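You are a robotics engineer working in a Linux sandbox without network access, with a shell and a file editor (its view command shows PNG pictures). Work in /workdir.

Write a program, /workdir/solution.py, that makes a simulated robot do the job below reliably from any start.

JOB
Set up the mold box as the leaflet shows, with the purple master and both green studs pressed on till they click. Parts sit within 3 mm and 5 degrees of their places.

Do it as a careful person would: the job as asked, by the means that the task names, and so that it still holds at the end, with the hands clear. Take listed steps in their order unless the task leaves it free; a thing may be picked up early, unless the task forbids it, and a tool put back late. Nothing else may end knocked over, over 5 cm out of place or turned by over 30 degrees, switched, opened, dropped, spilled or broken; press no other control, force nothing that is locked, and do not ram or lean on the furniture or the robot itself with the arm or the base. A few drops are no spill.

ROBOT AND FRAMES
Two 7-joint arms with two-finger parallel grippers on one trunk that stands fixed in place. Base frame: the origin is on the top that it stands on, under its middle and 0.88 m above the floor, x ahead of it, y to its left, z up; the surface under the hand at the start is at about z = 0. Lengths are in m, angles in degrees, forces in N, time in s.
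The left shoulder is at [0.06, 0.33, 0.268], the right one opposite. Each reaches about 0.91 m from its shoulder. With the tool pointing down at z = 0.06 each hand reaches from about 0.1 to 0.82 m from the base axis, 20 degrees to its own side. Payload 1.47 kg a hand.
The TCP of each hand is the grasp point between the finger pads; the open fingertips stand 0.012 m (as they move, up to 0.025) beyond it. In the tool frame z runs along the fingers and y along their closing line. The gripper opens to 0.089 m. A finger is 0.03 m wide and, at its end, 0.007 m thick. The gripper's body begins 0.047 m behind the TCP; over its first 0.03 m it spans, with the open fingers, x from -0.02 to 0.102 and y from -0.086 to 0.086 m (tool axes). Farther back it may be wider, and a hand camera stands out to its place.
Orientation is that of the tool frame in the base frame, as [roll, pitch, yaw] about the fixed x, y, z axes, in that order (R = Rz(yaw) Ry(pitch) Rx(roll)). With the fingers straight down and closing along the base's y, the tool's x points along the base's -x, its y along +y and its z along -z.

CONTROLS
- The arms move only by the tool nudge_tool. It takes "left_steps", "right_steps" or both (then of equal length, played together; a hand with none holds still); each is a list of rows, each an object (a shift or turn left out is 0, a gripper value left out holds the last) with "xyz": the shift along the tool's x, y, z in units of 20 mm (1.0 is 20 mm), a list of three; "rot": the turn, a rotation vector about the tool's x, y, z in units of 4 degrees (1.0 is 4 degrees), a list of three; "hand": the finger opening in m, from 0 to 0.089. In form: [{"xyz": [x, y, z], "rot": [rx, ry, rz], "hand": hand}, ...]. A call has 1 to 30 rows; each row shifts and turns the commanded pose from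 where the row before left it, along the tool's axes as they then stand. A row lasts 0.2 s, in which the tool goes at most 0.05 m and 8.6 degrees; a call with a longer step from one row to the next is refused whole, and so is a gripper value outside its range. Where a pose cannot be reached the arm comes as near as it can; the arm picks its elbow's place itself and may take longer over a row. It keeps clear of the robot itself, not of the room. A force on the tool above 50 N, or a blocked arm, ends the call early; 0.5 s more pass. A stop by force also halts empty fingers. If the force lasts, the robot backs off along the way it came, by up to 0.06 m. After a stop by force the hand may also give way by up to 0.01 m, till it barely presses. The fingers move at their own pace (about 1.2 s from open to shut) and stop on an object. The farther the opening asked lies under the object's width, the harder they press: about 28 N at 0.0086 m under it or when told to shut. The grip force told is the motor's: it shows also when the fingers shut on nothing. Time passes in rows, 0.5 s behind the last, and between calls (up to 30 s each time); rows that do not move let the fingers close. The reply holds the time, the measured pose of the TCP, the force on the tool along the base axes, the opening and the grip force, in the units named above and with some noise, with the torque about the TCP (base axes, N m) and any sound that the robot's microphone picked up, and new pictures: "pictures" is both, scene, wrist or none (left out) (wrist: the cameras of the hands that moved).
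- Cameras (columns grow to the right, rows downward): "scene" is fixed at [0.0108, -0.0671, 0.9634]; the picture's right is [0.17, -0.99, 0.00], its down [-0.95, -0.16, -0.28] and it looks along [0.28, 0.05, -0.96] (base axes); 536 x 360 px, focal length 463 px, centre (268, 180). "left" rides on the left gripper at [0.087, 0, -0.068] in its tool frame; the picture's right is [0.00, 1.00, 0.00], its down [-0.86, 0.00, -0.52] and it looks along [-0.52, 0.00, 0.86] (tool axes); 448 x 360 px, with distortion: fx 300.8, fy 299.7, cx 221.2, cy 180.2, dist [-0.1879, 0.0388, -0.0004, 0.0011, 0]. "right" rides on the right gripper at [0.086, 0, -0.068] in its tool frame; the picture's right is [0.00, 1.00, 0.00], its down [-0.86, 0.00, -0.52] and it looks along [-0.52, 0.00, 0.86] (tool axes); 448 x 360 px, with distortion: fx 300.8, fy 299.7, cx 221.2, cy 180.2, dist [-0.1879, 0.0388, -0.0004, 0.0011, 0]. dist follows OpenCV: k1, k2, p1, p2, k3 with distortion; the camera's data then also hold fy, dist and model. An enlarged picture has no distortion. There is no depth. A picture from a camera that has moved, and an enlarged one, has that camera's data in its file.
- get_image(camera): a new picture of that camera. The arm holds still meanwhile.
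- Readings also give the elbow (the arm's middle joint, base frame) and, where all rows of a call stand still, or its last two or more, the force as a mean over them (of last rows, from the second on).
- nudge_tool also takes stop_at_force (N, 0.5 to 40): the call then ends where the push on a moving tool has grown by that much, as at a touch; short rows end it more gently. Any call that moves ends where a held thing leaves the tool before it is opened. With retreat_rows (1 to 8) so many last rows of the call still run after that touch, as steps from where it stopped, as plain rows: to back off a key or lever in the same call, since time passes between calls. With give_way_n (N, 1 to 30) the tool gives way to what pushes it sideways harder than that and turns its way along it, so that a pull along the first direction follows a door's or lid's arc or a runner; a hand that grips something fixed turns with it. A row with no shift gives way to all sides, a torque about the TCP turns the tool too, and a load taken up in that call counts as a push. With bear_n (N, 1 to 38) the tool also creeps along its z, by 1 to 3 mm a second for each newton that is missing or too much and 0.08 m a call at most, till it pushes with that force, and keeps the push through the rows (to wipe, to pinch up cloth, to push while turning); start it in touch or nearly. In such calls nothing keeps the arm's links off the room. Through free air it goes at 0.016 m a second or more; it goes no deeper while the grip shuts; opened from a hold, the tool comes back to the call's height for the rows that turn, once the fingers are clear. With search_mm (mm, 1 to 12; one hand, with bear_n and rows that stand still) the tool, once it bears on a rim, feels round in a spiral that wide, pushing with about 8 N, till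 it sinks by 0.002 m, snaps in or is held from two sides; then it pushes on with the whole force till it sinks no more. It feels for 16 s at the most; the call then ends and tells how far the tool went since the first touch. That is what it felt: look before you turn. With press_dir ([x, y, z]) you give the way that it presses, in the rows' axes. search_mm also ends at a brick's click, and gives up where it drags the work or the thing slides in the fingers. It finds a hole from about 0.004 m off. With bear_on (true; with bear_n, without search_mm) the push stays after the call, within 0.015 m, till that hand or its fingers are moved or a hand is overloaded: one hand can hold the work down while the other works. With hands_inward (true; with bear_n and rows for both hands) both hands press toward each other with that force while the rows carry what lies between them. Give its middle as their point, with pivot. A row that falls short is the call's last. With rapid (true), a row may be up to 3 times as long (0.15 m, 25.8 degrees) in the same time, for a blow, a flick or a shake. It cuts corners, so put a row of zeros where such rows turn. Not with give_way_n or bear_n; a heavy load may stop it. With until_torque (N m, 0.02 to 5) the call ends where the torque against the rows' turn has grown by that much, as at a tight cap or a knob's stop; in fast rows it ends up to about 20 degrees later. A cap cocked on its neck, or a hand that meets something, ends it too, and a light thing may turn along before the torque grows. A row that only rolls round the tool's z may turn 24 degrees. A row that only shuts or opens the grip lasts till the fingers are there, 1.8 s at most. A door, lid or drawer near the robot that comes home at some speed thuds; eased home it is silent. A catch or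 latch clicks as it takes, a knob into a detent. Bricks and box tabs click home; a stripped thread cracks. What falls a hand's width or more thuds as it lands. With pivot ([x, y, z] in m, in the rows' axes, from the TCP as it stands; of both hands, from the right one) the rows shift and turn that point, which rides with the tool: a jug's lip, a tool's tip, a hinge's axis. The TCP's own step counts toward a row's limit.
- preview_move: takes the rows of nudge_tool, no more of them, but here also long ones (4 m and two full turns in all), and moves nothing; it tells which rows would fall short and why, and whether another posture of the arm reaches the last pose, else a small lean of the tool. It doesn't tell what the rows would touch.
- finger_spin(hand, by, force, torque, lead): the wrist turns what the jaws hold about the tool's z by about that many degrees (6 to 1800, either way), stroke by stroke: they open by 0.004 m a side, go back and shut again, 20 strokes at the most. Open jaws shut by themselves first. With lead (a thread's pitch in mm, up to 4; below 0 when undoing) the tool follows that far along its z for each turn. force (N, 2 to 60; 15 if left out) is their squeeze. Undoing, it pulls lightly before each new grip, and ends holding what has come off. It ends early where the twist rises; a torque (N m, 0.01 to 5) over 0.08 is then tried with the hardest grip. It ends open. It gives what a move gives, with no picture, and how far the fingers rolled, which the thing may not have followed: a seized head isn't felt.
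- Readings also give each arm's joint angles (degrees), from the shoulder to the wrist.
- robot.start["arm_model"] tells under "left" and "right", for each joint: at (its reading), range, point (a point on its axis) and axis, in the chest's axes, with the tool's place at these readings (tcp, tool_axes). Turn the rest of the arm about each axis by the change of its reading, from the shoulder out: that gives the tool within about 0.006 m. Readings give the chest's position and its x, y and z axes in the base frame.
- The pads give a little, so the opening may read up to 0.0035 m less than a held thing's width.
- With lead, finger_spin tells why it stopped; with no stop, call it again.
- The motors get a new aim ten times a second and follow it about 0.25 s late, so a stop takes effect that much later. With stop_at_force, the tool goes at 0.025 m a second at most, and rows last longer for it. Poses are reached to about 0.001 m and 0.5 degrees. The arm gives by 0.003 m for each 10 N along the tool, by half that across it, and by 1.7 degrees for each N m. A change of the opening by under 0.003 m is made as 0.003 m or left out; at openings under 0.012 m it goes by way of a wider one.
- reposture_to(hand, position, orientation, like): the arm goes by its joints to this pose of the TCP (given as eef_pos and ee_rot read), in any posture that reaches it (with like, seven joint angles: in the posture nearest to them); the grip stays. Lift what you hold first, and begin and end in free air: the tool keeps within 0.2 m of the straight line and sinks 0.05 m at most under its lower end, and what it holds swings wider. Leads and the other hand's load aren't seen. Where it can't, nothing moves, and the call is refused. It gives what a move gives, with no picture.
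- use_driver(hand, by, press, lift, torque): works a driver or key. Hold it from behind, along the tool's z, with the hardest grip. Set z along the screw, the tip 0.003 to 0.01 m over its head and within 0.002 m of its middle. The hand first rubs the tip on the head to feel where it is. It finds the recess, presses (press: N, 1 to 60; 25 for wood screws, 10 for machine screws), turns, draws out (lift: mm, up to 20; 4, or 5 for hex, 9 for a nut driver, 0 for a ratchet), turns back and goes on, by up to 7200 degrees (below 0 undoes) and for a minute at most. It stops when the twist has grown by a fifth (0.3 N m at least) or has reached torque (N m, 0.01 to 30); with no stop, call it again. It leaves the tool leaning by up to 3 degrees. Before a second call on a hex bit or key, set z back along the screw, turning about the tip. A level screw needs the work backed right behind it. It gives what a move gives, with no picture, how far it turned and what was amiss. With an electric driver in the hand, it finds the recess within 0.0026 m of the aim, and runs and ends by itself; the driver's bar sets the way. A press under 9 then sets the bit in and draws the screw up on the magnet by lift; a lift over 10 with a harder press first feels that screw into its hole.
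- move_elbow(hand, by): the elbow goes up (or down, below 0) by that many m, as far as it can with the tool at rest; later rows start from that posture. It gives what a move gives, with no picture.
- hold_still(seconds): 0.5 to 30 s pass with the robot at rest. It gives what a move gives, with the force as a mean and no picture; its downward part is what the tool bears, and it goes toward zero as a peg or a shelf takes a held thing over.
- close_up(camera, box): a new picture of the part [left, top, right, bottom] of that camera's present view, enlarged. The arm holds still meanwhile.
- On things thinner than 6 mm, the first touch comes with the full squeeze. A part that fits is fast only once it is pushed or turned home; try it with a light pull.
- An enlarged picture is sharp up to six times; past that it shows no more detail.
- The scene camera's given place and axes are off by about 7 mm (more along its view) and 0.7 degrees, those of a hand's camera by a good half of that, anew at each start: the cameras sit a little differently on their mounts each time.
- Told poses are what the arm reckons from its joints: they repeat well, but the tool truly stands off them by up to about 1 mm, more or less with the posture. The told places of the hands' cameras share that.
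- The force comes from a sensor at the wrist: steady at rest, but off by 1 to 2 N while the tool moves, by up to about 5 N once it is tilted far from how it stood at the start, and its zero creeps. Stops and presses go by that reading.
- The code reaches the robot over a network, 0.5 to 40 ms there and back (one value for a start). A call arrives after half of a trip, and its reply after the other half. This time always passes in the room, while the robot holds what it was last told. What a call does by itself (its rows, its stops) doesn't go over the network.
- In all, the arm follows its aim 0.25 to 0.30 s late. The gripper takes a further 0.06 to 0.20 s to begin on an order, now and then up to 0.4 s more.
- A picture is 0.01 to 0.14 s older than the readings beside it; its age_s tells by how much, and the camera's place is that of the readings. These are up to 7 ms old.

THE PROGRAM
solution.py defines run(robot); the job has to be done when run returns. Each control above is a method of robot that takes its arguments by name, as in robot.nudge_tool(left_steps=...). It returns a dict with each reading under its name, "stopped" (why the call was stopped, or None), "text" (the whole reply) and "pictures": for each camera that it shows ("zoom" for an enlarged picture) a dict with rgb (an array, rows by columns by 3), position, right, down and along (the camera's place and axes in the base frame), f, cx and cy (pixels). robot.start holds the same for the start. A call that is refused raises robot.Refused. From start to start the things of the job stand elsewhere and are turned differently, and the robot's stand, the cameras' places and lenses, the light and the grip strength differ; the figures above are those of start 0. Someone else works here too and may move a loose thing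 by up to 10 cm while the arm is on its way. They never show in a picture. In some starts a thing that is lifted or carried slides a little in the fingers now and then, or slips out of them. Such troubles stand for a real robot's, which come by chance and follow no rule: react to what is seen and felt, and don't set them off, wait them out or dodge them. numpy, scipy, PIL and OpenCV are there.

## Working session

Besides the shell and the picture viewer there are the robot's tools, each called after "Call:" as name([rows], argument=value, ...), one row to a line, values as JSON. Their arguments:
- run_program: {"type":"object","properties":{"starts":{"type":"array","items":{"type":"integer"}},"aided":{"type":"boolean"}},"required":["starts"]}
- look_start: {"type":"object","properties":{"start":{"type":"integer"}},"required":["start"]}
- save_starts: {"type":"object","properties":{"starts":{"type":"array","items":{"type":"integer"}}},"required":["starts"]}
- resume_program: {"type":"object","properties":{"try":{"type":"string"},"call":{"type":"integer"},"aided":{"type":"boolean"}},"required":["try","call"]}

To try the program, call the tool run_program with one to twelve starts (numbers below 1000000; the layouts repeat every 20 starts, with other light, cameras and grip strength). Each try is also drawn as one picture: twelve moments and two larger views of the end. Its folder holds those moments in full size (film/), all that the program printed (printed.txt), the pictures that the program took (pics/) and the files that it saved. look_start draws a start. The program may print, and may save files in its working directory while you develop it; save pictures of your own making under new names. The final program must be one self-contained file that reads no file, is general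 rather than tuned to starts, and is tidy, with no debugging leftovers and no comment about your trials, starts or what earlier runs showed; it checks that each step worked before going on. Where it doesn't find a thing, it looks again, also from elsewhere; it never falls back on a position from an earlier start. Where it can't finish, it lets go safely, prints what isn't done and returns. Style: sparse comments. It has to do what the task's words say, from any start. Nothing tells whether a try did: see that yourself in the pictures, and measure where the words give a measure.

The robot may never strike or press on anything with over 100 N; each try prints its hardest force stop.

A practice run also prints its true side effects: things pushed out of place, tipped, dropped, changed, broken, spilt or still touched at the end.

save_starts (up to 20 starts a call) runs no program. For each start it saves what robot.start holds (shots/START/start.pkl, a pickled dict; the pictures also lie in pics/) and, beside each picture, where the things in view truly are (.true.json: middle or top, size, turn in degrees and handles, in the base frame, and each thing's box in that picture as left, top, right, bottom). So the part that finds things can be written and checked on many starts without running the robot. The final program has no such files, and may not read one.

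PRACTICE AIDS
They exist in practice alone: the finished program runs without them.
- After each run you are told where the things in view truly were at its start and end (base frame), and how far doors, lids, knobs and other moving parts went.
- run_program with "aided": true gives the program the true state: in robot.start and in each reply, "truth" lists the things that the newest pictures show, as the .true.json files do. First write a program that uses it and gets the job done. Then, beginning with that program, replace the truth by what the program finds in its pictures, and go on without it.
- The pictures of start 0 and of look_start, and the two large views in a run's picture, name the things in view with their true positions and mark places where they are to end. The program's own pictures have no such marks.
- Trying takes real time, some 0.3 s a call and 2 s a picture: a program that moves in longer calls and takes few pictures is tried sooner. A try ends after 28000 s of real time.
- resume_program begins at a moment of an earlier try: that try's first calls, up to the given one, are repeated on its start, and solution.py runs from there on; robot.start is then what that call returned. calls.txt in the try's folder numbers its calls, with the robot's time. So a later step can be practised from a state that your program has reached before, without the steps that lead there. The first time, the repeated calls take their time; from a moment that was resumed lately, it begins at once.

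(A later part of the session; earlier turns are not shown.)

```bash
cd /workdir/dev; cat src/4_bench.py
```

```text
class Bench:
    """What is known of the work place, and the moves that look at it."""

    def __init__(self, robot):
        self.link = Link(robot)
        self.arms = left, right = Arm(self.link, 'left'), Arm(self.link, 'right')
        left.other, right.other = right, left
        self.arm = right
        self.board, self.base, self.base_seen = None, None, False
        self.parts, self.cleats, self.views, self.doubts = [], [], [], []

    def resting(self):
        return [part for part in self.parts if all(part is not arm.held for arm in self.arms)]

    def loose(self, kind):
        return [part for part in self.resting() if part.kind == kind and part.seat is None]

    def seated(self, kind):
        return [part for part in self.parts if part.kind == kind and part.seat is not None]

    def room(self):
        return STAND + ([block(pose(), (0.47, 1), (-2, 2), (0.42, 2))] if self.board is None else room_solids(self.board))

    def airspace(self):
        return self.room() + [block(pose(), (-2, 2), (-2, 2), (-1, CLUTTER_TOP))]

    def things(self, without=None):
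        solids = [part.solid() for part in self.resting() if part is not without] + self.cleats
        if self.base is not None:
            solids.append(block(self.base, (-BASE_HALF, BASE_HALF), (-BASE_HALF, BASE_HALF), (-BASE_HEIGHT, 0)))
            solids += [solid(self.base @ pose((x, y, 0)), (0.004, 0.004, PIN_HEIGHT), 0.004) for x, y in ((0, 0), *STUD_PINS)]
        return solids

    def obstacles(self, without=None):
        board = [] if self.board is None else [solid(self.board, (*BOARD_HALF, BOARD_TOP))]
        return self.room() + self.things(without) + board + [block(pose(), (-2, 2), (-2, 2), (-1, 0))]

    def lift(self, arm):
        """Raises a hand, with what it holds, above everything on the board."""
        spheres = arm.tool_spheres()
        lowest = np.min(carry(arm.aim, spheres[:, :3])[:, 2] - spheres[:, 3])
        if lowest < CLUTTER_TOP + 0.004:
            arm.rise(arm.aim[2, 3] + CLUTTER_TOP + 0.012 - lowest, 0.012)

    def park(self, arm):
        if np.abs(arm.joints - arm.REST).max() > 0.3:
            self.lift(arm)
            arm.travel(arm.REST, self.airspace())

    def reach(self, options, arms=None):
        """Takes the fittest arm to the start of the best of some (path, bonus) and tells which that is."""
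        paths, bonus = [path for path, _ in options], np.array([extra for _, extra in options])
        choices = []
        arms = arms or [arm for arm in self.arms if arm.held] or self.arms
        for arm in arms if options else ():
            postures, merit = arm.postures(paths, self.obstacles(), arm.other.joints if arm.other.held else arm.REST)
            own_side = np.clip(paths[0][0][1, 3] / 0.1, -1, 1) * (1 if arm.side == 'left' else -1)
            merit = merit + bonus + 0.15 * own_side + 0.1 * (arm is self.arm)
            choices += [(merit[i], i, arm, postures[i]) for i in np.flatnonzero(np.isfinite(merit))]
        problem, failed = Unreachable('out of reach'), []
        for _, i, arm, q in sorted(choices, key=lambda choice: -choice[0]):
            T = paths[i][0]
            if len(failed) > 7 or sum(other is arm and np.abs(T - F)[:, 2:].max() < 0.03 for other, F in failed) > 1:
                continue
            if self.board is not None and not arm.other.held:
                self.park(arm.other)
            self.lift(arm)
            self.arm = arm
            try:
                arm.travel(q, self.airspace(), T)
                arm.preview(paths[i][1:])
                return i
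            except Unreachable as error:
                problem = error
                failed.append((arm, T))
        raise problem

    def overview(self, point, slant=0, headings=(180, 0, 90, -90), arms=None, distance=0.35):
        """A wide picture of a point, along a line that leans by about `slant` toward one of the headings."""
        offset = CAMERA + turn('y', -SIGHT_ANGLE) @ (0, 0, distance)
        self.reach([([tool_at(point, heading, SIGHT_ANGLE - slant - more, offset)], -0.1 * i - more / 30)
                    for i, heading in enumerate(headings) for more in (0, 10)], arms)
        return self.arm.look()

    def in_front(self, point):
        x, y = point[:2] - self.board[:2, 3]
        return x < 0.125 and -0.44 < y < 0.5

    def note_parts(self, view):
        """Adds the loose parts that a wide picture shows and forgets those that are gone from their places."""
        for kind, half in HALF.items():
            found = []
            for part in self.seated(kind) if kind in WALLS else ():
                view.blank_out(part)
            for place, area, outline in view.blobs(kind, BOARD_TOP + half[2]):
                if not self.in_front(place) or view.share_on(outline, self.seated(kind), 1.2) > 0.7:
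                    continue
                if kind in WALLS:
                    found.append(fit_wall(kind, view, outline, place) if area > 4e-4 else None)
                elif 0.3 < area / (4 * half[0] * half[2]) < 3:
                    found.append(pose(place))
            found = [T for T in found if T is not None]
            for part in [part for part in self.parts if part.kind == kind]:
                gaps = [np.linalg.norm(T[:2, 3] - part.p[:2]) for T in found]
                if gaps and min(gaps) < 0.02:
                    T = found.pop(int(np.argmin(gaps)))
                    if kind in WALLS and part.seat is None and not part.upright and tilt_of(T) < 1:
                        part.T = T
                elif part in self.loose(kind) and view.lacks(part, self.things(part)):
                    self.parts.remove(part)
            for part in [Part(kind, T) for T in found]:
                if part.upright or (self.cleats and self.lacking(kind)):
                    self.parts.append(part)

    def note_base(self, view, near=None):
        """Updates the base from a picture and gives the dots found, if any."""
        prior = self.base if near is None else near
        z = BOARD_TOP + BASE_HEIGHT if prior is None else prior[2, 3]
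        windows = [(np.r_[view.eye[:2], z], 0.28)]
        if prior is not None:
            windows.insert(0, (prior[:3, 3], 0.085))
        for centre, half in windows:
            dots = [dot for dot in find_dots(view, centre, half) if dot[1][0] < self.board[0, 3] + 0.135]
            guess, matched = match_dots(dots, prior)
            if matched:
                self.place_base(fit_base([(view, matched)], guess)[0])
                return matched
        return None

    def place_base(self, T):
        for part in self.parts:
            if part.seat is not None:
                part.sit(T, part.seat, part.drift)
        self.base, self.base_seen = T, True

    def scan(self, x, y, *how):
        view = self.overview(carry(self.board, (x, y, BOARD_TOP)), *how)
        if not self.base_seen or self.cleats:
            self.note_base(view)
        if self.arm.calibrated:
            self.note_parts(view)
        return view

    def search(self, found, near):
        """Looks over the table, place by place, until `found` holds."""
        spots = [(0, 0), (0, 0.24), (0, -0.24), (0, 0.22, 22, (-90, -70, -110)), (0, -0.22, 22, (90, 70, 110)),
                 (-0.1, 0.12), (-0.1, -0.12), (0.04, 0.11, 20), (0.04, -0.11, 20), (-0.05, 0.34), (-0.05, -0.34),
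                 (0, 0.3, 15, (90, 45, 135, 0)), (0, -0.3, 15, (-90, -45, -135, 0))]
        spots.sort(key=lambda spot: np.linalg.norm(carry(self.board, (*spot[:2], 0))[:2] - near[:2]))
        for spot in spots:
            if found():
                break
            with contextlib.suppress(Unreachable):
                self.scan(*spot)
        return bool(found())

    def trusted(self, part):
        return part.seat is not None or all(np.linalg.norm(part.p[:2] - place[:2]) > 0.025 for place in self.doubts)

    def lacking(self, kind):
        return sum(part.kind == kind and self.trusted(part) for part in self.parts) < COUNT[kind]

    def all_known(self):
        return not any(map(self.lacking, COUNT))

    def find_board(self):
        self.views = []
        for x, y in ((0.27, -0.06), (0.22, -0.15), (0.3, -0.12)):
            self.views.append(self.overview((x, y, 0), arms=self.arms[1:], distance=0.46))
            self.board = fit_board(self.views)
            if self.board is not None:
                break
        else:
            raise GiveUp('the board was not found')
        self.note_base(self.views[-1])
        self.views += [self.scan(0, -0.24), self.scan(0, 0.24)]
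        self.board = fit_board(self.views, self.board)

    def find_parts(self):
        self.board = fit_board(self.views, self.board)
        for view in self.views[-2:]:
            self.note_parts(view)
        for side in (-1, 1):
            self.scan(0, 0.22 * side, 22, [heading * side for heading in (-90, -70, -110)])
        self.search(self.all_known, self.board[:3, 3])
        self.cleats = [solid(at_height(part.T, 0.01), (0.031, 0.0095, 0.01)) for part in self.parts
                       if part.kind in WALLS and part.upright]

    def need_base(self):
        if not self.search(lambda: self.base_seen, (self.arm.pose if self.base is None else self.base)[:3, 3]):
            raise GiveUp('the base was not found')

    def measure_base(self):
        """Measures the base from where the hand stands and tells whether it is still about where it was."""
        before = self.base
        self.base_seen = bool(self.note_base(self.arm.look()))
        return self.base_seen and np.linalg.norm(self.base[:3, 3] - before[:3, 3]) < 0.012 and np.abs(self.base - before).max() < 0.15

    def calibrate(self, arm):
        """Finds how the camera truly sits on the hand, from the base's dots seen from all sides."""
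        self.need_base()
        sightings = []
        for side, z, aside in ((180, 0.125, -0.035), (90, 0.125, 0.035), (0, 0.125, -0.035), (-90, 0.125, 0.035),
                               (0, 0.23, 0), (180, 0.23, 0)):
            before = self.base
            try:
                self.reach([([tool_at((*before[:2, 3], z), side + d, 0, (0, aside, 0))], -abs(d) / 60)
                            for d in (0, -20, 20, -40, 40)], [arm])
            except Unreachable:
                continue
            view = arm.look()
            matched = self.note_base(view)
            if matched and len(matched) > 1:
                sightings.append((view, matched))
        if len(sightings) < 4:
            self.base_seen = False
            raise Setback('too few views of the base')
        base, mount, misfit = fit_base(sightings, at_height(self.base, BOARD_TOP + BASE_HEIGHT), arm.mount)
        if misfit > 0.002:
            raise Setback('the base moved while it was measured')
        arm.mount, arm.calibrated = mount, True
        self.place_base(base)

    def outline(self, part):
        """An enlarged picture of a part from where the hand stands, the part's tangent planes and its rough place."""
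        x, y, z = HALF[part.kind]
        view = self.arm.look(part.p, 0.018 + max(x, z))
        for other in self.parts:
            if other.kind == part.kind and other is not part:
                view.blank_out(other)
        blobs = view.blobs(part.kind, part.p[2], 5)
        place, _, outline = min((blob for blob in blobs if blob[1] > y * z), key=lambda blob: np.linalg.norm(blob[0] - part.p),
                                default=(None, None, None))
        if place is None or np.linalg.norm(place - part.p) > (0.06 if part.kind in WALLS else 0.012 + 0.5 * x):
            return view, [], place
        if part.kind in WALLS:
            # Other things and the sheen cut a wall's patch into pieces.
            outline = np.vstack([outline] + [piece for _, area, piece in blobs if area > 2e-5 and view.share_on(piece, [part], 1) > 0.9])
        return view, view.tangents(outline, place, self.things(part)), place

    def lose(self, part):
        self.parts.remove(part)
        if part.kind in WALLS and not part.upright:
            self.doubts.append(part.p)
        self.note_parts(self.arm.look())
        raise Setback(f'the {NAMES[part.kind]} is not where it was')

    def inspect(self, part):
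        """Measures the full pose of a part from two sides."""
        planes, views, wall = [], [], part.kind in WALLS
        radius, near = HALF[part.kind][0], 0.16 if wall else max(0.085, 0.128 - part.p[2])
        rim = part.p + np.array([(radius * math.cos(a), radius * math.sin(a), 0) for a in np.arange(0, 6, 0.78)])
        ways = [(h, 0, near, 0) for h in range(0, 360, 15)]
        ways += [(h, *way) for h in range(0, 360, 30) for way in ((-20, near, -0.5), (-35, near + 0.03, -1), (0, near + 0.08, -1))]
        for _ in range(2):
            options = []
            for heading, tilt, back, bonus in ways:
                T = tool_at(part.p, heading, tilt, (0, 0, back))
                eye = carry(T, CAMERA)
                if not views or angle_between(eye - part.p, views[0].eye - part.p) > 27:
                    options.append(([T], bonus + 2 * np.mean(sight_gap(eye, rim, self.things(part)) > 0.002)))
            self.reach(options, [self.arm] if views else None)
            view, seen, place = self.outline(part)
            if len(seen) < 15:
                self.lose(part)
            part.T = pose(place, part.T[:3, :3])
            planes.append(seen)
            views.append(view)
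        planes, flip = np.vstack(planes), turn('x', 180)
        if wall:
            starts = [turn('xz', (roll, azimuth(part.T[:3, 0]) + d)) for roll in (0, -45, 45, 90) for d in (0, -25, 25)]
        else:
            starts = [np.eye(3), flip] + [turn('yz', (90, a)) for a in range(0, 360, 45)]
        part.T, misfit = fit_free(part.kind, planes, part.p, starts)
        # Where both ends show nearly the same outline, the hole or the slots tell them apart.
        if (tilt_of(part.T) > 40 if wall else abs(tilt_of(part.T) - 90) > 50) and sum(view.shows_inverted(part) for view in views) > 0:
            part.T, misfit = fit_free(part.kind, planes, part.p, [part.T[:3, :3] @ flip])
        if misfit > 1.5:
            self.parts.remove(part)
            self.doubts.append(part.p)
            raise Setback(f'that was no {NAMES[part.kind]}')
        part.T = settled(part)

    def refine(self, part, lengthwise=0.01):
        """Measures a part from where the hand stands and gives the misfit to resting as it did."""
        start, planes = part.T, self.outline(part)[1]
        if len(planes) < 15:
            return np.inf
        frame = turn('z', azimuth(start[:3, 0]))
        turning = 5 if tilt_of(start) > 45 or part.kind in WALLS else 1e-3
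        T, misfit = fit_outline(part.kind, planes, lambda x: pose(start[:3, 3] + frame[:, :2] @ x[:2], turn('z', x[2]) @ start[:3, :3]),
                                (lengthwise, 0.01, turning))
        if np.linalg.norm(T[:3, 3] - start[:3, 3]) > 0.015:
            return np.inf
        part.T = T
        return misfit

    def face_wall(self, part):
        """Takes a camera to the side of a standing wall, where both of its ends show alike."""
        along = azimuth(part.T[:3, 0])
        self.reach([([tool_at((*part.p[:2], 0.165), along + side + d, tilt)], -abs(d) / 40 - abs(tilt) / 30)
                    for side in (90, -90) for d in (0, -25, 25) for tilt in (0, -15, 12)])

    def sits(self, part):
        """Measures a wall against its seat from where the hand stands."""
        misfit = self.refine(part)
        miss = np.linalg.inv(self.base @ part.seat) @ part.T
        along, across, _ = miss[:3, 3]
        part.sit(self.base, part.seat, along if part.kind == 'blue' else 0)
        return misfit < 1.2 and abs(along) < 0.004 and abs(across) < 0.003 and abs(azimuth(miss[:3, 0])) < 3

    def check_box(self):
        """Checks the walls last put in, from a corner or two; one that is amiss counts as loose again."""
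        for kind in WALLS[::-1]:
            suspects = self.seated(kind)
            for corner in (45, 135):
                if suspects:
                    heading = azimuth(self.base[:3, 0]) + corner
                    self.note_base(self.overview(self.base[:3, 3] + (0, 0, 0.02), 20, (heading, heading + 180), distance=0.26))
                    suspects = [part for part in suspects if not self.sits(part)]
            for part in suspects:
                print(f'A {NAMES[kind]} does not sit right.')
                part.seat = None
            if self.seated(kind):
                return
```

```bash
cd /workdir/dev; cat src/5_job.py
```

```text
class Job(Bench):
    """Handles the parts."""

    def finger_room(self, part, T, width, solids, least):
        """The merit and the opening of a grasp at T, if the hand has at least so much room there."""
        if all(np.abs(T[:3, :3] - R).max() > 0.1 for R in part.failed_grasps):
            lowest = min(carry(T, (x, y, tip_reach(width)))[2] for x in (-0.015, 0.015) for y in (-width / 2, width / 2))
            near = [s for s in solids if s[0][2, 3] + np.abs(s[0][2, :3]) @ s[1] > lowest - 0.001]
            for spare, needed in ((0.018, 0.004), (0.011, 0.003), (0.006, least)):
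                opening = min(0.089, width + spare)
                gap = sphere_gap(near, np.vstack([BODY_SPHERES, finger_spheres(opening)]), T)
                if gap > needed:
                    return min(gap, 0.006) / 0.006 + 30 * spare, opening
        return -np.inf, None

    def grasps(self, part, ways, least=0.002):
        """The best clear grasp for each direction, as (merit, tool pose, width, opening).

        A way is (heading, tilt, where along the tool's x the part is to sit, bonus)."""
        corners, bottom, solids, best = carry(part.T, OUTLINES[part.kind]), part.bottom, self.obstacles(part), {}
        tips = [TIP_HEIGHT[part.kind]]
        if part.kind == 'stud' and len(ways) > 100:
            tips += [0.0055, BOARD_TOP + 0.0012]
        for (heading, tilt, offset, bonus), tip in itertools.product(ways, tips):
            width = np.ptp(corners @ turn('z', heading)[:, 1])
            T = tool_at(part.p, heading, tilt, (offset, 0, tip_reach(width)))
            corner = min(carry(T, (x, 0, tip_reach(width)))[2] for x in (-0.015, 0.015))
            higher = bottom + max(tip - part.p[2], 0.002 - corner)
            if part.kind == 'stud':
                bonus -= 250 * max(0, higher + 0.004) if higher < 0.0035 else np.inf
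            T = moved(T, (0, 0, higher))
            merit, opening = self.finger_room(part, T, width, solids, least)
            merit += bonus - abs(tilt) / 15
            if merit > best.get((heading, tilt), [-np.inf])[0]:
                best[heading, tilt] = merit, T, width, opening
        return list(best.values())

    def stray_grasps(self, part):
        """Clear grasps on a wall in any pose, by its faces or by its long edges."""
        solids, found = self.obstacles(part), []
        for axis, sign, pitch, along in itertools.product((1, 2), (1, -1), (0, -15, 15, -30, 30), (0.043, 0.022, 0)):
            y, width = sign * part.T[:3, axis], 2 * HALF[part.kind][axis]
            if abs(y[2]) > 0.75:
                continue
            down = (y[2] * y - (0, 0, 1)) / math.sqrt(1 - y[2] ** 2)
            R = np.c_[np.cross(y, down), y, down] @ turn('y', pitch)
            point = part.p + along * part.T[:3, 0] * np.sign(part.T[:3, 0] @ R[:, 0])
            for rank, deep in enumerate((-0.003, -0.012) if axis == 1 else (0.008, 0.004, 0.001)):
                T = pose(point - R[:, 2] * (tip_reach(width) - deep), R)
                merit, opening = self.finger_room(part, T, width, solids, 0)
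                if opening:
                    merit += 15 * along * (1 if axis == 2 else -1) + (axis == 1 and part.T[2, 2] > 0)
                    found.append((merit - 0.25 * rank - angle_between(R[:, 2], (0, 0, -1)) / 30, T, width, opening))
                    break
        return found

    def pick(self, part, grasps):
        name, wall = NAMES[part.kind], part.kind in WALLS
        hover = max(0.125, part.bottom + (0.15 if wall else 0.07))

        def path(T):
            back = T @ pose((0, 0, -0.04)) if wall else moved(T, (0, 0, 0.04))
            return [at_height(back, max(hover, back[2, 3] + 0.02)), back, T]

        _, T, width, opening = grasps[self.reach([(path(T), merit) for merit, T, _, _ in grasps])]
        arm, before = self.arm, part.T
        arm.grip(opening)
        # Seen end on, a wall hardly shows its place along its length.
        if self.refine(part, 1e-5 if wall else 0.01) > (4 if wall else 1.2):
            self.lose(part)
        above, back, T = path(T if wall and not part.upright else part.T @ np.linalg.inv(before) @ T)
        arm.go(moved(above, (0, 0, -0.01)))
        part.failed_grasps.append(T[:3, :3])
        if arm.slide(back, 0.005, stop=5) or (arm.slide(T, 0.005, stop=5) and arm.pose[2, 3] > T[2, 3] + 0.002):
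            raise Setback(f'the fingers met something at the {name}')
        arm.grip(0)
        if not 2 * min(HALF[part.kind]) - 0.003 < arm.opening < width + 0.0035:
            arm.grip(opening)
            raise Setback(f'the fingers missed the {name}')
        part.failed_grasps.clear()
        arm.held, arm.in_hand = part, between_pads(part.kind, np.linalg.inv(arm.pose) @ part.T, arm.opening)
        self.lift(arm)

    def let_go(self, spare):
        arm = self.arm
        arm.held.T = arm.pose @ arm.in_hand
        arm.held = None
        arm.grip(min(0.089, arm.opening + spare))

    def above(self, T):
        """The tool pose straight over T from which the hand and its load clear everything on the board."""
        spheres = self.arm.tool_spheres()
        lowest = np.min(carry(T, spheres[:, :3])[:, 2] - spheres[:, 3])
        return moved(T, (0, 0, max(0.02, CLUTTER_TOP + 0.012 - lowest)))

    def set_down(self, places, tilts, roll=0):
        """Puts the held part down at the best of some (point, heading, bonus), with the tool tilted."""
        arm, options = self.arm, []
        part = arm.held
        for (point, heading, bonus), (tilt, extra) in itertools.product(places, tilts):
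            T = tool_at(point, heading, tilt, arm.in_hand[:3, 3]) @ pose(R=turn('x', roll))
            T = moved(T, (0, 0, point[2] - Part(part.kind, T @ arm.in_hand).bottom))
            options.append(([self.above(T), T], bonus + extra))
        T = options[self.reach(options, [arm])][0][1]
        if not arm.slide(moved(T, (0, 0, 0.012)), 0.005, stop=5) and not arm.slide(moved(T, (0, 0, -0.03)), 0.001, stop=2.5):
            raise Setback(f'nothing bore the {NAMES[part.kind]}')
        self.let_go(0.016)
        part.T = settled(Part(part.kind, T @ arm.in_hand))
        self.lift(arm)

    def free_spots(self, part, count=4):
        """The clearest places on the board, each with its merit; a wall is to lie across the board."""
        grid = np.array([(x, y, BOARD_TOP) for x in np.arange(-0.06, 0.041, 0.02) for y in np.arange(-0.16, 0.161, 0.01)])
        length = np.outer(np.linspace(-1, 1, 5), (0.045 * (part.kind in WALLS), 0, 0))
        gap = distance(self.things(part) + self.room(), carry(self.board, grid[:, None] + length) + (0, 0, 0.01)).min(1)
        gap = np.minimum(gap, BOARD_HALF[0] - np.abs(grid[:, 0]) - length.max() / 2)
        spots = carry(self.board, grid)
        merit = np.minimum(gap, 0.055) / 0.02 - 2 * np.linalg.norm(spots - part.p, axis=1)
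        best = []
        for i in np.argsort(-merit):
            if len(best) < count and all(np.linalg.norm(spots[i] - spot) > 0.03 for spot, _ in best):
                best.append((spots[i], merit[i]))
        return best

    def put_aside(self):
        """Puts the held part on a clear place: a wall level, the master or a stud with its top toward the robot."""
        arm = self.arm
        spots = self.free_spots(arm.held)
        if arm.held.kind in WALLS:
            pitch = wrap(math.degrees(math.atan2(arm.in_hand[2, 0], arm.in_hand[0, 0])), 180)
            # Held by its faces and not right way up, it is laid flat.
            topple = arm.opening < 0.012 and arm.in_hand[2, 2] > -0.7
            self.set_down([(spot, heading, merit) for spot, merit in spots for heading in (0, 180)],
                          [(pitch, 0), (0, -9)] if abs(pitch) < 46 else [(0, 0)], 20 * topple)
        else:
            heading = 180 + azimuth(arm.in_hand[:3, 2])
            self.set_down([(spot, heading + d, merit - abs(d) / 200) for spot, merit in spots
                           for d in (0, -45, 45, -90, 90, 180)], [(0, 0)])

    def relocate(self, part):
        """Moves a part to a clear place, by any grasp that there is room for; a wall is stood up there."""
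        if part.kind in WALLS:
            self.pick(part, self.stray_grasps(part))
            if self.arm.opening > 0.012:
                self.hand_over()
        else:
            toward = azimuth(part.T[:3, 2])
            self.pick(part, self.grasps(part, [
                (toward + d, tilt, offset, 0.4 * (d % 180 == 0) + 0.4 * (d % 90 == 0) - 40 * abs(offset))
                for d in range(0, 360, 15) for tilt in (0, -16, 16, -30, 30) for offset in (0, -0.005, 0.005, -0.01, 0.01)], 0))
        self.put_aside()

    def turn_up(self, part):
        """Turns a stud or the master toward upright."""
        tilt, toward = tilt_of(part.T), azimuth(part.T[:3, 2])
        self.pick(part, self.grasps(part, [(toward + d, 0, offset, 60 * offset) for offset in (-0.005, -0.008)
                                           for d in (range(0, 360, 15) if tilt > 170 else [0])]))
        if part.kind == 'stud' and abs(tilt - 90) < 20:
            # The seated master is the one support that leaves room for a nearly level hand.
            top = self.base[:3, 3] + (0, 0, 2 * HALF['master'][2])
            self.set_down([(top + turn('z', h) @ (0.003, 0, 0), h, 0) for h in range(0, 360, 20)], [(75, 0), (68, -0.5)])
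            part.T = pose(top + (0, 0, HALF['stud'][2]))
        else:
            self.set_down([(spot, h, merit) for spot, merit in self.free_spots(part) for h in range(0, 360, 45)],
                          [(65, 0), (56, -0.3)])

    def hand_over(self):
        """Passes a wall that is held by its long edges to the other hand, which takes it by its faces."""
        giver, taker, part = self.arm, self.arm.other, self.arm.held
        holding = np.linalg.inv(giver.in_hand)
        away = -np.sign(giver.in_hand[0, 0])
        along = carry(holding, (0, 0, tip_reach(giver.opening)))[0] + 0.051 * away
        grasp = tool_at((along, 0, 0.005), 90 - 90 * away, -12, (0, 0, tip_reach(0.006)))
        meetings = [pose((x, 0, 0.22), turn('xz', (roll, yaw)))
                    for x in (0.25, 0.31) for roll in (-35, 35, -55, 55) for yaw in range(0, 360, 30)]
        postures, merit = giver.postures([[T @ holding] for T in meetings], self.airspace(), taker.REST)
        paths = [[T @ grasp @ pose((0, 0, -0.06)), T @ grasp] for T in meetings]
        fit = np.flatnonzero(np.isfinite(merit))
        merit[fit] += [taker.postures([paths[i]], self.airspace(), postures[i])[1][0] for i in fit]
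        best = merit.argmax()
        if not np.isfinite(merit[best]):
            raise Setback('there is no room for the hands to meet')
        giver.travel(postures[best], self.airspace(), meetings[best] @ holding)
        self.reach([(paths[best], 0)], [taker])
        taker.grip(0.028)
        taker.go(giver.pose @ giver.in_hand @ grasp, 0.005, stop=5)
        taker.grip(0)
        if abs(taker.opening - 2 * HALF[part.kind][1]) > 0.003:
            taker.grip(0.028)
            taker.slide(paths[best][0])
            raise Setback('the hands did not meet')
        giver.held, taker.held, taker.in_hand = None, part, np.linalg.inv(grasp)
        giver.grip(0.075)
        giver.slide(giver.aim @ pose((0, 0, -0.06)))

    def hover_over_base(self, targets, bonus=lambda choice: 0):
        """Takes the hand over the best of the paths `targets()`, measures the base from there and gives that path."""
        for _ in range(4):
            self.need_base()
            paths = targets()
            hovers = [self.above(path[0]) if self.arm.held else at_height(path[0], 0.125) for path in paths]
            choice = self.reach([([hover, *path], bonus(i)) for i, (hover, path) in enumerate(zip(hovers, paths))])
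            if self.measure_base():
                path = targets()[choice]
                self.arm.go(at_height(path[0], self.arm.aim[2, 3] - 0.004), 0.005, stop=4)
                return path
        raise Setback('the base does not stay in its place')

    def centre_base(self):
        """Draws an overhanging base onto the board, so that it cannot tip under a push."""
        self.need_base()
        local = carry(np.linalg.inv(self.board), self.base[:3, 3])[:2]
        need = np.clip(local, 0.049 - BOARD_HALF, BOARD_HALF - 0.049) - local
        if np.linalg.norm(need) < 0.009:
            return
        shift = self.board[:3, :2] @ need
        goal = solid(moved(self.base, shift), (BASE_HALF, BASE_HALF, BASE_HEIGHT))
        for part in self.loose('master') + self.loose('stud'):
            if sphere_gap([goal], part.spheres(part.T)) < 0.015:
                self.inspect(part)
                with contextlib.suppress(Unreachable):
                    self.relocate(part)
        if self.arm.held:
            raise Setback('there is no room to put things aside')
        width, tip = (0.038, 0.014) if self.seated('master') else (0.008, 0.002)

        def paths():
            grasps = [tool_at(self.base[:3, 3] + (0, 0, tip + tip_reach(width)), azimuth(shift) + d)
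                      for d in (90, -90, 60, -60, 120, -120)]
            return [[T, moved(T, shift)] for T in grasps]

        start, end = self.hover_over_base(paths, lambda choice: 0.3 * (choice < 2))
        arm = self.arm
        arm.grip(width + 0.012)
        arm.go(start, 0.005, stop=5)
        arm.grip(0)
        if abs(arm.opening - width) < 0.003:
            arm.slide(end, 0.003, stop=15)
            self.place_base(moved(self.base, arm.pose[:3, 3] - start[:3, 3]))
        arm.grip(width + 0.012)
        arm.rise(0.125)
        if not self.measure_base() or np.linalg.norm(self.base[:2, 3] - end[:2, 3]) > 0.01:
            raise Setback('the base did not come along')

    def nearest_loose(self, kind):
        def sure():
            return [part for part in self.loose(kind) if self.trusted(part)]

        if not self.search(sure, self.arm.pose[:3, 3]) and not self.loose(kind):
            raise GiveUp(f'no loose {NAMES[kind]} was found')
        return min(sure() or self.loose(kind), key=lambda part: np.linalg.norm(part.p - self.base[:3, 3]))

    def take(self, kind, ways):
        """Takes a loose part in one of the `ways(part)`, after standing it up or moving it clear if need be."""
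        for _ in range(7):
            part = self.nearest_loose(kind)
            standing_wall = kind in WALLS and part.upright
            if standing_wall:
                self.face_wall(part)
            if not standing_wall or self.refine(part) > 1.2:
                self.inspect(part)
            if kind in WALLS and not part.upright:
                raise Setback(f'the {NAMES[kind]} has fallen over')
            try:
                if part.upright:
                    return self.pick(part, self.grasps(part, ways(part)))
                if tilt_of(part.T) > 45:
                    self.turn_up(part)
                    continue
            except Unreachable:
                if self.arm.held:
                    raise
            self.relocate(part)
        raise Setback(f'the {NAMES[kind]} could not be stood up')

    def fit_on_pin(self, kind, seat):
        def outward():
            return azimuth(self.base[:3, :3] @ seat[:3, 3])

        def ways(_):
            if kind == 'master':
                return [(h, 0, 0, 0) for h in range(0, 360, 15)]
            return [(h, 0, offset, -abs(wrap(h - outward() - flip)) / 300)
                    for h in range(0, 360, 15) for offset, flip in ((-0.003, 0), (0.003, 180))]

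        def paths():
            # A stud is held toward the master, so that the fingers pass beside it.
            headings = range(0, 360, 30) if kind == 'master' else [outward() + 180 * (arm.in_hand[0, 3] > 0)]
            return [[tool_at((self.base @ seat)[:3, 3], heading, 0, arm.in_hand[:3, 3])] for heading in headings]

        self.take(kind, ways)
        arm, part = self.arm, self.arm.held
        T, = self.hover_over_base(paths)
        borne = arm.slide(moved(T, (0, 0, PIN_HEIGHT + 0.005)), 0.005, stop=5)
        borne = borne or arm.slide(moved(T, (0, 0, -0.004)), 0.0015, stop=5)
        for push in (lambda: arm.slide(moved(T, (0, 0, -0.004)), 0.0015, stop=9), arm.feel_for_hole, arm.feel_for_hole):
            if borne and 0.0035 < arm.pose[2, 3] - T[2, 3] < 0.018:
                push()
        if not borne or arm.pose[2, 3] > T[2, 3] + 0.0035:
            raise Setback(f'the {NAMES[kind]} did not go onto its pin')
        self.let_go(0.009)
        self.press_home(part)
        part.sit(self.base, seat)

    def press_home(self, part):
        """Presses on the top of a part on its pin with shut fingers, until it has clicked."""
        arm = self.arm
        needed = 1 + len(self.seated('master') + self.seated('stud'))
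        if self.link.clicks < needed:
            top = (*part.p[:2], self.base[2, 3] + 2 * HALF[part.kind][2])
            T = tool_at(top, azimuth(arm.aim[:3, 0]), 0, (np.sign(arm.in_hand[0, 3]) * 0.004, 0, tip_reach(0)))
            arm.go(moved(T, (0, 0, 0.014)), 0.01)
            arm.grip(0)
            if not arm.slide(moved(T, (0, 0, -0.004)), 0.002, stop=4) or arm.pose[2, 3] > T[2, 3] + 0.005:
                raise Setback(f'the {NAMES[part.kind]} is not on its pin')
        for force, preload in ((20, 0), (38, 0), (38, 0.004), (38, 0.007)):
            if self.link.clicks < needed:
                if preload:
                    arm.slide(moved(arm.aim, (0, 0, -preload)), 0.002)
                arm.slide(moved(arm.aim, (0, 0, -0.03)), 0.001, stop=force)
        self.lift(arm)
        if self.link.clicks < needed:
            raise Setback(f'the {NAMES[part.kind]} did not click')

    def feel_down(self, T, z):
        """Lowers the held wall at about T until the hand is under z, feeling sideways where it sticks."""
        arm = self.arm
        for step in FEELING:
            goal = moved(T, turn('z', azimuth(T[:3, 0]))[:, :2] @ step)
            arm.slide(at_height(goal, arm.aim[2, 3]), 0.005, stop=8)
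            arm.slide(at_height(goal, z - 0.008), 0.002, stop=7)
            if arm.pose[2, 3] < z:
                return True
        return False

    def lower_wall(self, T, seat):
        """Lowers the held wall into its seat, for which the tool's pose is about T."""
        arm, crossing = self.arm, self.arm.held.kind == 'orange'
        depth = 2 * HALF['blue'][2] if crossing else GROOVE_DEPTH
        # A touch beside its place gives the height to reach, however deep the wall hangs in the fingers.
        beside = moved(T, self.base[:3, :3] @ (0.25 * seat[:3, 3] * (1, 1, 0) + 0.01 * crossing * seat[:3, 0]))
        arm.go(at_height(beside, arm.aim[2, 3]), 0.005, stop=4)
        if not (arm.slide(moved(beside, (0, 0, depth + 0.012)), 0.005, stop=4)
                or arm.slide(moved(beside, (0, 0, depth - 0.007)), 0.003, stop=3)) or arm.pose[2, 3] > T[2, 3] + depth + 0.02:
            return False
        floor = arm.pose[2, 3] - depth
        arm.rise(arm.pose[2, 3] + 0.003)
        if crossing:
            # Aimed at the slots where they are, it then draws the blue walls into line.
            first, second = sorted(self.seated('blue'), key=lambda part: part.seat[0, 3])
            slots = self.base @ seat @ level(0, (first.drift + second.drift) / 2, 0, math.degrees((second.drift - first.drift) / 0.08))
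            if not self.feel_down(slots @ np.linalg.inv(self.base @ seat) @ T, floor + 0.02):
                return False
            first.drift = second.drift = 0.0
        return self.feel_down(T, floor + 0.003)

    def fit_wall(self, kind, seat):
        self.take(kind, lambda part: [(azimuth(part.T[:3, 0]) + flip, tilt, 0, 0) for flip in (0, 180) for tilt in (0, -18, 18)])
        arm, part = self.arm, self.arm.held
        T, = self.hover_over_base(lambda: [[self.base @ seat @ level(0, 0, 0, flip) @ np.linalg.inv(arm.in_hand)] for flip in (0, 180)])
        if not self.lower_wall(T, seat):
            raise Setback(f'the {NAMES[kind]} did not go into its groove')
        self.let_go(0.01)
        part.sit(self.base, seat)

    def missing(self):
        return [(kind, seat) for kind, seat in PLAN if not any(part.seat is seat for part in self.parts)]

    def advance(self):
        """Checks the box, then does the next thing. Tells whether there was nothing left to do."""
        self.check_box()
        if not self.missing():
            return True
        kind, seat = self.missing()[0]
        strays = [part for part in self.resting() if part.kind in WALLS and part.seat is None
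                  and (not part.upright or (part.kind != kind and np.linalg.norm(part.p - self.base[:3, 3]) < 0.09))]
        if kind not in WALLS:
            self.centre_base()
            self.fit_on_pin(kind, seat)
        elif strays:
            for part in strays[::-1]:
                self.inspect(part)
            topmost = max(strays, key=lambda part: part.p[2])
            if not topmost.upright or topmost.bottom > BOARD_TOP + 0.006:
                self.relocate(topmost)
        else:
            self.fit_wall(kind, seat)
        return False

    def empty_fingers(self, arm, part):
        """After a slip: lets out, low over a clear place, what may have lodged between the fingers."""
        arm.grip(0)
        if arm.opening > 0.0008:
            poses = [tool_at(spot + (0, 0, 0.004), heading, 0, (0, 0, tip_reach(0.02)))
                     for spot, _ in self.free_spots(part) for heading in range(0, 360, 90)]
            arm.slide(poses[self.reach([([at_height(T, 0.15), T], 0) for T in poses], [arm])], 0.005, stop=4)
            arm.grip(0.025)
        arm.grip(0.05)

    def recover(self, setback):
        where = self.arm.pose[:3, 3]
        if isinstance(setback, Slipped):
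            self.parts.remove(setback.part)
            self.empty_fingers(setback.arm, setback.part)
        self.lift(self.arm)
        for arm in self.arms:
            if arm.held:
                self.arm = arm
                self.put_aside()
        if self.cleats:
            self.search(self.all_known, where)

    def attempt(self, step, *arguments):
        setback = None
        for _ in range(8):
            try:
                if setback:
                    self.recover(setback)
                return step(*arguments)
            except Setback as trouble:
                print('Setback:', trouble)
                setback = trouble
        raise GiveUp('too many setbacks')

    def work(self):
        self.attempt(self.find_board)
        for arm in self.arms:
            self.attempt(self.calibrate, arm)
        self.attempt(self.find_parts)
        if not any(self.attempt(self.advance) for _ in range(24)):
            raise GiveUp('the parts do not stay in their places')

    def withdraw(self):
        for arm in self.arms:
            if arm.held:
                self.arm = arm
                with contextlib.suppress(Setback):
                    self.put_aside()
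            with contextlib.suppress(Setback):
                self.park(arm)


def run(robot):
    job = Job(robot)
    try:
        job.work()
        print('The mold box is set up.')
    except GiveUp as reason:
        print(f"Not done, as {reason}. Not in place: {', '.join(NAMES[kind] for kind, _ in job.missing())}.")
    finally:
        job.withdraw()
```

```bash
cd /workdir/dev; cat tail.py x_drop.py brief.sh endcheck.py ed.py off.py; ls /workdir /workdir/runs 2>/dev/null | head -150
```

```text
# ======== development tail ========
import pickle, time, traceback, sys
_print = print
LOG, MOVES = open('log.txt', 'w'), open('moves.txt', 'w')
def print(*a, **k):
    _print(*a, file=LOG, flush=True)
    if str(a[0]).startswith(('Not done', 'The mold', 'END', 'Traceback', 'SHOW')): _print(*a)
np.set_printoptions(precision=4, suppress=True, linewidth=200)
DEV = dict(views=[], truth={}, calls=0, t0=time.process_time(), job=None, tag='')
TN = {'master': 'paperweight master', 'stud': 'locating stud', 'blue': 'blue wall', 'orange': 'orange wall', 'base': 'grooved base'}
def _near(kind, p):
    c = [t for t in DEV['truth'].get('now', []) if t['name'] == TN[kind]]
    if not c: return 'no truth'
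    t = min(c, key=lambda t: np.linalg.norm(np.array(t['centre'])[:2] - p[:2]))
    e = (p - t['centre']) * 1000
    if kind == 'base': e[2] -= 5
    return 'err %s true %s yaw %d tilt %d' % (e.round(1), t['centre'], t['yaw'], t['tilt'])
_call = Link.call
def call(self, name, **kw):
    DEV['calls'] += 1
    try:
        r = _call(self, name, **kw)
    except Setback as e:
        h = kw.get('hand', 'right')
        print('      #%d REFUSED' % DEV['calls'], str(e)[:200], {k: np.round(v, 3).tolist() if isinstance(v, list) and k != h + '_steps' and 'steps' not in k else v for k, v in kw.items() if 'steps' not in k}, 'from', self.readings[h + '_joint angles'], self.readings[h + '_eef_pos'])
        raise
    if 'truth' in r and r.get('pictures'): DEV['truth']['now'] = r['truth']
    ex = [l[:170] for l in r['text'].split('\n') if l and not l.startswith(('left', 'right', 'chest', 'clock', 'truth', 'picture', 'scene', 'zoom', 'head pan', 'stops so far'))]
    ex = [l for l in ex if 'changed by as much' not in l]
    if ex and name not in ('get_image', 'close_up') and 'every row' not in ex[0]: print('      #%d' % DEV['calls'], name, ex)
    h = kw.get('hand') or ('left' if 'left_steps' in kw else 'right')
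    if 'left_eef_pos' in r: _print(DEV['calls'], name, h, r[h + '_eef_pos'], r[h + '_ee_rot'], r[h + '_joint angles'], r[h + '_force'], r[h + '_grip_width'], np.round(kw['like']).tolist() if 'like' in kw else (len(kw.get(h + '_steps', [])), kw.get('stop_at_force')), r['stopped'] and r['stopped'][:60], file=MOVES, flush=True)
    if r.get('pictures'): DEV['pic'] = list(r['pictures'].values())[0]
    return r
Link.call = call
_vinit = View.__init__
def vinit(self, picture, arm):
    _vinit(self, picture, arm)
    p = dict(picture); p['png'] = cv2.imencode('.png', p.pop('rgb'))[1].tobytes()
    j = DEV['job']
    DEV['views'].append(dict(pic=p, call=DEV['calls'], side=arm.side, tool=arm.pose, opening=arm.opening, mount=arm.mount, gains=arm.gains, truth=DEV['truth'].get('now'),
        held=arm.held.kind if arm.held else None, in_hand=arm.in_hand, tag=[f.name for f in traceback.extract_stack()[-7:-2]], base=j.base, board=j.board, parts=[(q.kind, q.T, q.seat) for q in j.parts]))
View.__init__ = vinit
def _wrap(cls, name, after=None, before=None):
    f = getattr(cls, name)
    def g(self, *a, **k):
        if before: before(self, *a, **k)
        r = f(self, *a, **k)
        if after: after(self, r, *a, **k)
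        return r
    g.__name__ = name
    setattr(cls, name, g)
def _pp(part): return '%s %s tilt %.0f az %.0f | %s' % (part.kind, part.p, tilt_of(part.T), azimuth(part.T[:3, 0 if part.kind in WALLS else 2]), _near(part.kind, part.p))
_fo = fit_outline
def fit_outline(*a):
    r = _fo(*a); DEV['misfit'] = r[1]; DEV['n'] = len(a[1]); return r
_fr = fit_free
def fit_free(*a):
    r = _fr(*a); DEV['misfit'] = r[1]; return r
_fb = fit_base
def fit_base(*a):
    r = _fb(*a); DEV['bfit'] = (r[2], [len(m) for _, m in a[0]]); return r
_wrap(Bench, 'find_parts', lambda s, r: print('survey board', s.board[:2, 3], round(azimuth(s.board[:3, 0]), 1), 'base', None if s.base is None else s.base[:3, 3], [(p.kind, _near(p.kind, p.p)[4:22]) for p in s.parts]))
_wrap(Bench, 'calibrate', lambda s, r, arm: print('calibrated', arm.side, (arm.mount[:3, 3] * 1000).round(1), Rotation.from_matrix(arm.mount[:3, :3]).as_rotvec(degrees=True).round(2), '%.2f' % (DEV['bfit'][0] * 1000), DEV['bfit'][1], _near('base', s.base[:3, 3])))
_wrap(Bench, 'measure_base', lambda s, r: print('  base', r, s.base[:3, 3], round(azimuth(s.base[:3, 0]), 1), '%.2f' % (DEV['bfit'][0] * 1000), DEV['bfit'][1], _near('base', s.base[:3, 3])))
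def _held(s, r):
    a = s.arm
    if a.held:
        c = [t for t in DEV['truth'].get('now', []) if t['name'] == TN[a.held.kind]]
        E = a.pose @ a.in_hand
        if c:
            t = min(c, key=lambda t: np.linalg.norm(np.array(t['centre']) - E[:3, 3]))
            print('  HELD', a.held.kind, 'true-exp(tool)', (a.pose[:3, :3].T @ (t['centre'] - E[:3, 3]) * 1000).round(1), 'tilt', t['tilt'], 'exp %.0f' % tilt_of(E), 'w', a.opening, 'gf', a.reading('gripper_force'))
        else: print('  HELD', a.held.kind, 'not in view', a.opening)
_wrap(Bench, 'measure_base', _held)
_hs = View.hole_shade
def hs(self, part):
    r = _hs(self, part); print('    shade %.2f' % r); return r
View.hole_shade = hs
_wrap(Bench, 'inspect', lambda s, r, p: print('  inspect %.2f' % DEV['misfit'], s.arm.side, _pp(p)))
_wrap(Bench, 'refine', lambda s, r, p, *a: print('  refine %.2f n%d' % (r, DEV['n']), _pp(p)))
_wrap(Job, 'pick', lambda s, r, p, *a, **k: print('  picked #%d' % DEV['calls'], s.arm.side, 'head %.0f' % azimuth(s.arm.pose[:3, 0]), 'w', s.arm.opening, 'in_hand', s.arm.in_hand[:3, 3], 'q', np.degrees(s.arm.joints).round()))
_wrap(Job, 'let_go', None, lambda s, *a, **k: print('  let go #%d' % DEV['calls'], s.arm.pose[:3, 3], 'part', (s.arm.pose @ s.arm.in_hand)[:3, 3], 'head %.0f' % azimuth(s.arm.pose[:3, 0]), 'q', np.degrees(s.arm.joints).round()))
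_wrap(Bench, 'sits', lambda s, r, p: print('  seated', r, 'drift %.1f' % (p.drift * 1000), DEV['bfit'][1], _pp(p)))
_wrap(Job, 'attempt', None, lambda s, step, *a: print('STEP #%d' % DEV['calls'], step.__name__, [k for k, _ in s.missing()[:1]], 't=%.0f cpu=%.0f' % (s.link.readings['clock'], time.process_time() - DEV['t0'])))
def _state(s):
    DEV.setdefault('states', {})[DEV['calls']] = pickle.dumps(dict(board=s.board, base=s.base, cleats=s.cleats, clicks=s.link.clicks, arm=s.arm.side, doubts=s.doubts,
        arms=[(a.mount, a.gains, a.aim) for a in s.arms], parts=[(p.kind, p.T, next((i for i, (_, t) in enumerate(PLAN) if t is p.seat), None), p.drift) for p in s.parts]))
    pickle.dump(DEV['states'], open('states.pkl', 'wb'))
_wrap(Job, 'advance', None, _state)
_wrap(Job, 'hand_over', lambda s, r: print('  handed over #%d' % DEV['calls'], s.arm.side, s.arm.opening))
def restore(robot, name, call):
    first = pickle.load(open('/workdir/runs/%s/start.pkl' % name, 'rb'))
    robot.start = {**first, **robot.start, 'pictures': first['pictures']}
    d = pickle.loads(pickle.load(open('/workdir/runs/%s/states.pkl' % name, 'rb'))[call])
    j = Job(robot); j.board, j.base, j.cleats, j.link.clicks, j.doubts, j.base_seen = d['board'], d['base'], d['cleats'], d['clicks'], d['doubts'], True
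    for a, (m, g, aim) in zip(j.arms, d['arms']):
        a.mount, a.gains, a.aim, a.calibrated = m, g, aim, True
        if a.side == d['arm']: j.arm = a
    for k, T, i, drift in d['parts']:
        p = Part(k, T); p.seat, p.drift = None if i is None else PLAN[i][1], drift; j.parts.append(p)
    DEV['calls'] = call
    return j
def _sl(s, r, T, step=0.03, stop=None):
    if r: print('      #%d touch' % DEV['calls'], stop, 'at', ((s.pose[:3, 3] - T[:3, 3]) * 1000).round(1))
_wrap(Arm, 'slide', _sl)
_jinit = Bench.__init__
def jinit(self, robot):
    DEV['job'] = self; _jinit(self, robot)
Bench.__init__ = jinit
_run = run
def run(robot):
    try:
        if 'arm_model' in robot.start: pickle.dump({k: robot.start[k] for k in robot.start if k != 'truth'}, open('start.pkl', 'wb'))
        _run(robot)
    except Exception:
        print(traceback.format_exc()[-900:].join(['Traceback ', '']))
    print('END calls', DEV['calls'], 'views', len(DEV['views']), 'cpu %.0f' % (time.process_time() - DEV['t0']))
    pickle.dump(DEV['views'], open('views.pkl', 'wb'))

DROP = dict(rng=None, left=None)
def _drop(arm):
    kind = arm.held.kind; DROP['left'][kind] -= 1
    print('SHOW drop', kind, (arm.pose @ arm.in_hand)[:3, 3].round(3), '#%d' % DEV['calls'])
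    arm.link.call('nudge_tool', **{arm.side + '_steps': [{'hand': min(0.089, arm.opening + 0.012)}, {}, {}]})
    arm.grip(0)
    part, arm.held = arm.held, None
    raise Slipped(arm, part)
_travel = Arm.travel
def travel(self, goal, solids, T=None):
    if DROP['rng'] is None:
        DROP['rng'] = np.random.default_rng(int(abs(self.link.robot.start['pictures']['scene']['position'][0]) * 1e6) + SEED)
        DROP['left'] = dict(DROPS)
    rng = DROP['rng']
    if self.held and DROP['left'][self.held.kind] > 0 and not self.other.held and 'hover_over_base' in [f.name for f in traceback.extract_stack()] and rng.random() < 0.6:
        f = rng.choice([rng.uniform(0.1, 0.9), rng.uniform(0.1, 0.9), 1.0])
        q = self.joints + f * (goal - self.joints)
        P = self.chain.forward(q[None])[2]; P[0, 2, 3] = max(P[0, 2, 3], min(self.aim[2, 3], T[2, 3]))
        _travel(self, self.chain.solve(q[None], P, 8)[0][0], solids)
        _drop(self)
    return _travel(self, goal, solids, T)
Arm.travel = travel
SEED, DROPS = 0, dict(master=0, stud=0, blue=1, orange=1)
#!/bin/bash
for d in /workdir/runs/$1*; do echo "== $(basename $d)"; grep -E "Setback|seated False|not sit|Not done|Traceback|handed|SHOW|stopped in|touch 8" $d/log.txt | grep -v "stopped in row.*force" | cut -c1-${2:-150}; echo "   refused $(grep -c REFUSED $d/log.txt) picks $(grep -c picked $d/log.txt) wall-touches $(grep -c 'touch 7' $d/log.txt)"; done
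import sys,glob,pickle,numpy as np,os
for d in sorted(glob.glob('/workdir/runs/%s*'%sys.argv[1])):
    f=d+'/views.pkl'
    if not os.path.exists(f): continue
    tr=pickle.load(open(f,'rb'))[-1]['truth']
    b=[t for t in tr if t['name']=='grooved base'][0]; a=np.radians(b['yaw']); R=np.array([[np.cos(a),np.sin(a)],[-np.sin(a),np.cos(a)]])
    out=[]
    for t in tr:
        if t['name'] in('blue wall','orange wall','locating stud','paperweight master'):
            p=R@(np.array(t['centre'][:2])-b['centre'][:2])*1000
            w={'b':(0,40,48),'o':(40,0,48),'l':(25,25,36),'p':(0,0,41)}[t['name'][0]]
            out.append('%s%.1f/%d'%(t['name'][0],np.linalg.norm(np.r_[np.abs(p),t['centre'][2]*1000]-w),t['tilt']))
    print(os.path.basename(d),' '.join(out))
G,A,V,B,J=['/workdir/dev/src/'+x for x in ('1_geometry.py','2_arm.py','3_vision.py','4_bench.py','5_job.py')]
def sub(f,a,b):
    s=open(f).read(); assert s.count(a)==1,(f,a,s.count(a)); open(f,'w').write(s.replace(a,b))
def between(f,a,b,new):
    s=open(f).read(); i=s.index(a); j=s.index(b,i+1) if b else len(s); open(f,'w').write(s[:i]+new+s[j:])
import sys, pickle, types, glob
sys.path.insert(0,'/workdir/dev')
from main import *
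np.set_printoptions(precision=4, suppress=True, linewidth=200)
def load(run):
    out=[]
    f=(glob.glob(f'/workdir/runs/{run}/views.pkl') or glob.glob(f'/workdir/runs/{run}*/views.pkl'))[0]
    for d in pickle.load(open(f,'rb')):
        p=dict(d['pic']); p['rgb']=cv2.imdecode(np.frombuffer(p['png'],np.uint8),1)
        arm=types.SimpleNamespace(pose=d['tool'],opening=d['opening'],mount=d['mount'],gains=d['gains'],side=d['side'])
        v=View(p,arm); v.d=d; v.raw=p['rgb']; out.append(v)
    return out
def draw(v, kinds=('master','stud','blue','orange'), fits=()):
    im=np.clip(v.rgb,0,255).astype(np.uint8).copy()
    im[~v.free]//=2
    for k in kinds:
        cs=cv2.findContours(colour_mask(v.rgb,k).astype(np.uint8),cv2.RETR_EXTERNAL,cv2.CHAIN_APPROX_NONE)[0]
        cv2.drawContours(im,cs,-1,(255,255,0),1)
    for k,T in fits:
        h=cv2.convexHull((v.pixels(carry(T,OUTLINES[k]))*16).astype(np.int32)); cv2.polylines(im,[h],True,(255,0,0),1,cv2.LINE_AA,4)
    return im
def sheet(ims, cols, out, labels=None, rot=True, scale=1):
    ims=[np.ascontiguousarray(i[::-1,::-1] if rot else i) for i in ims]
    H=max(i.shape[0] for i in ims); W=max(i.shape[1] for i in ims)
    S=np.zeros((H*((len(ims)+cols-1)//cols),W*cols,3),np.uint8)
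    for n,i in enumerate(ims):
        if labels: cv2.putText(i,str(labels[n]),(3,14),cv2.FONT_HERSHEY_SIMPLEX,0.5,(0,255,255),1)
        S[n//cols*H:n//cols*H+i.shape[0],n%cols*W:n%cols*W+i.shape[1]]=i
    if scale!=1: S=cv2.resize(S,None,fx=scale,fy=scale,interpolation=cv2.INTER_AREA)
    cv2.imwrite(out,S[...,::-1])
/workdir:
dev
pics
runs
shots
solution.py
start0
v

/workdir/runs:
002_start14
003_start0
004_start0
005_start0
006_start0
007_start0
009_start0
010_start1
010_start10
010_start12
010_start14
010_start18
010_start19
010_start2
010_start3
010_start4
010_start8
011_start3
012_start0
012_start5
012_start6
012_start7
013_start0
014_start5
015_start0
016_start1
016_start2
016_start4
016_start7
017_start1
017_start18
017_start2
017_start4
017_start7
017_start9
018_start0
019_start0
019_start1
019_start3
019_start4
019_start7
019_start9
020_start14
020_start18
020_start19
020_start3
020_start6
020_start7
021_start18
022_start18
023_start20
023_start22
023_start25
023_start26
023_start28
023_start31
023_start33
023_start35
023_start36
023_start37
024_start40
024_start41
024_start53
024_start55
```

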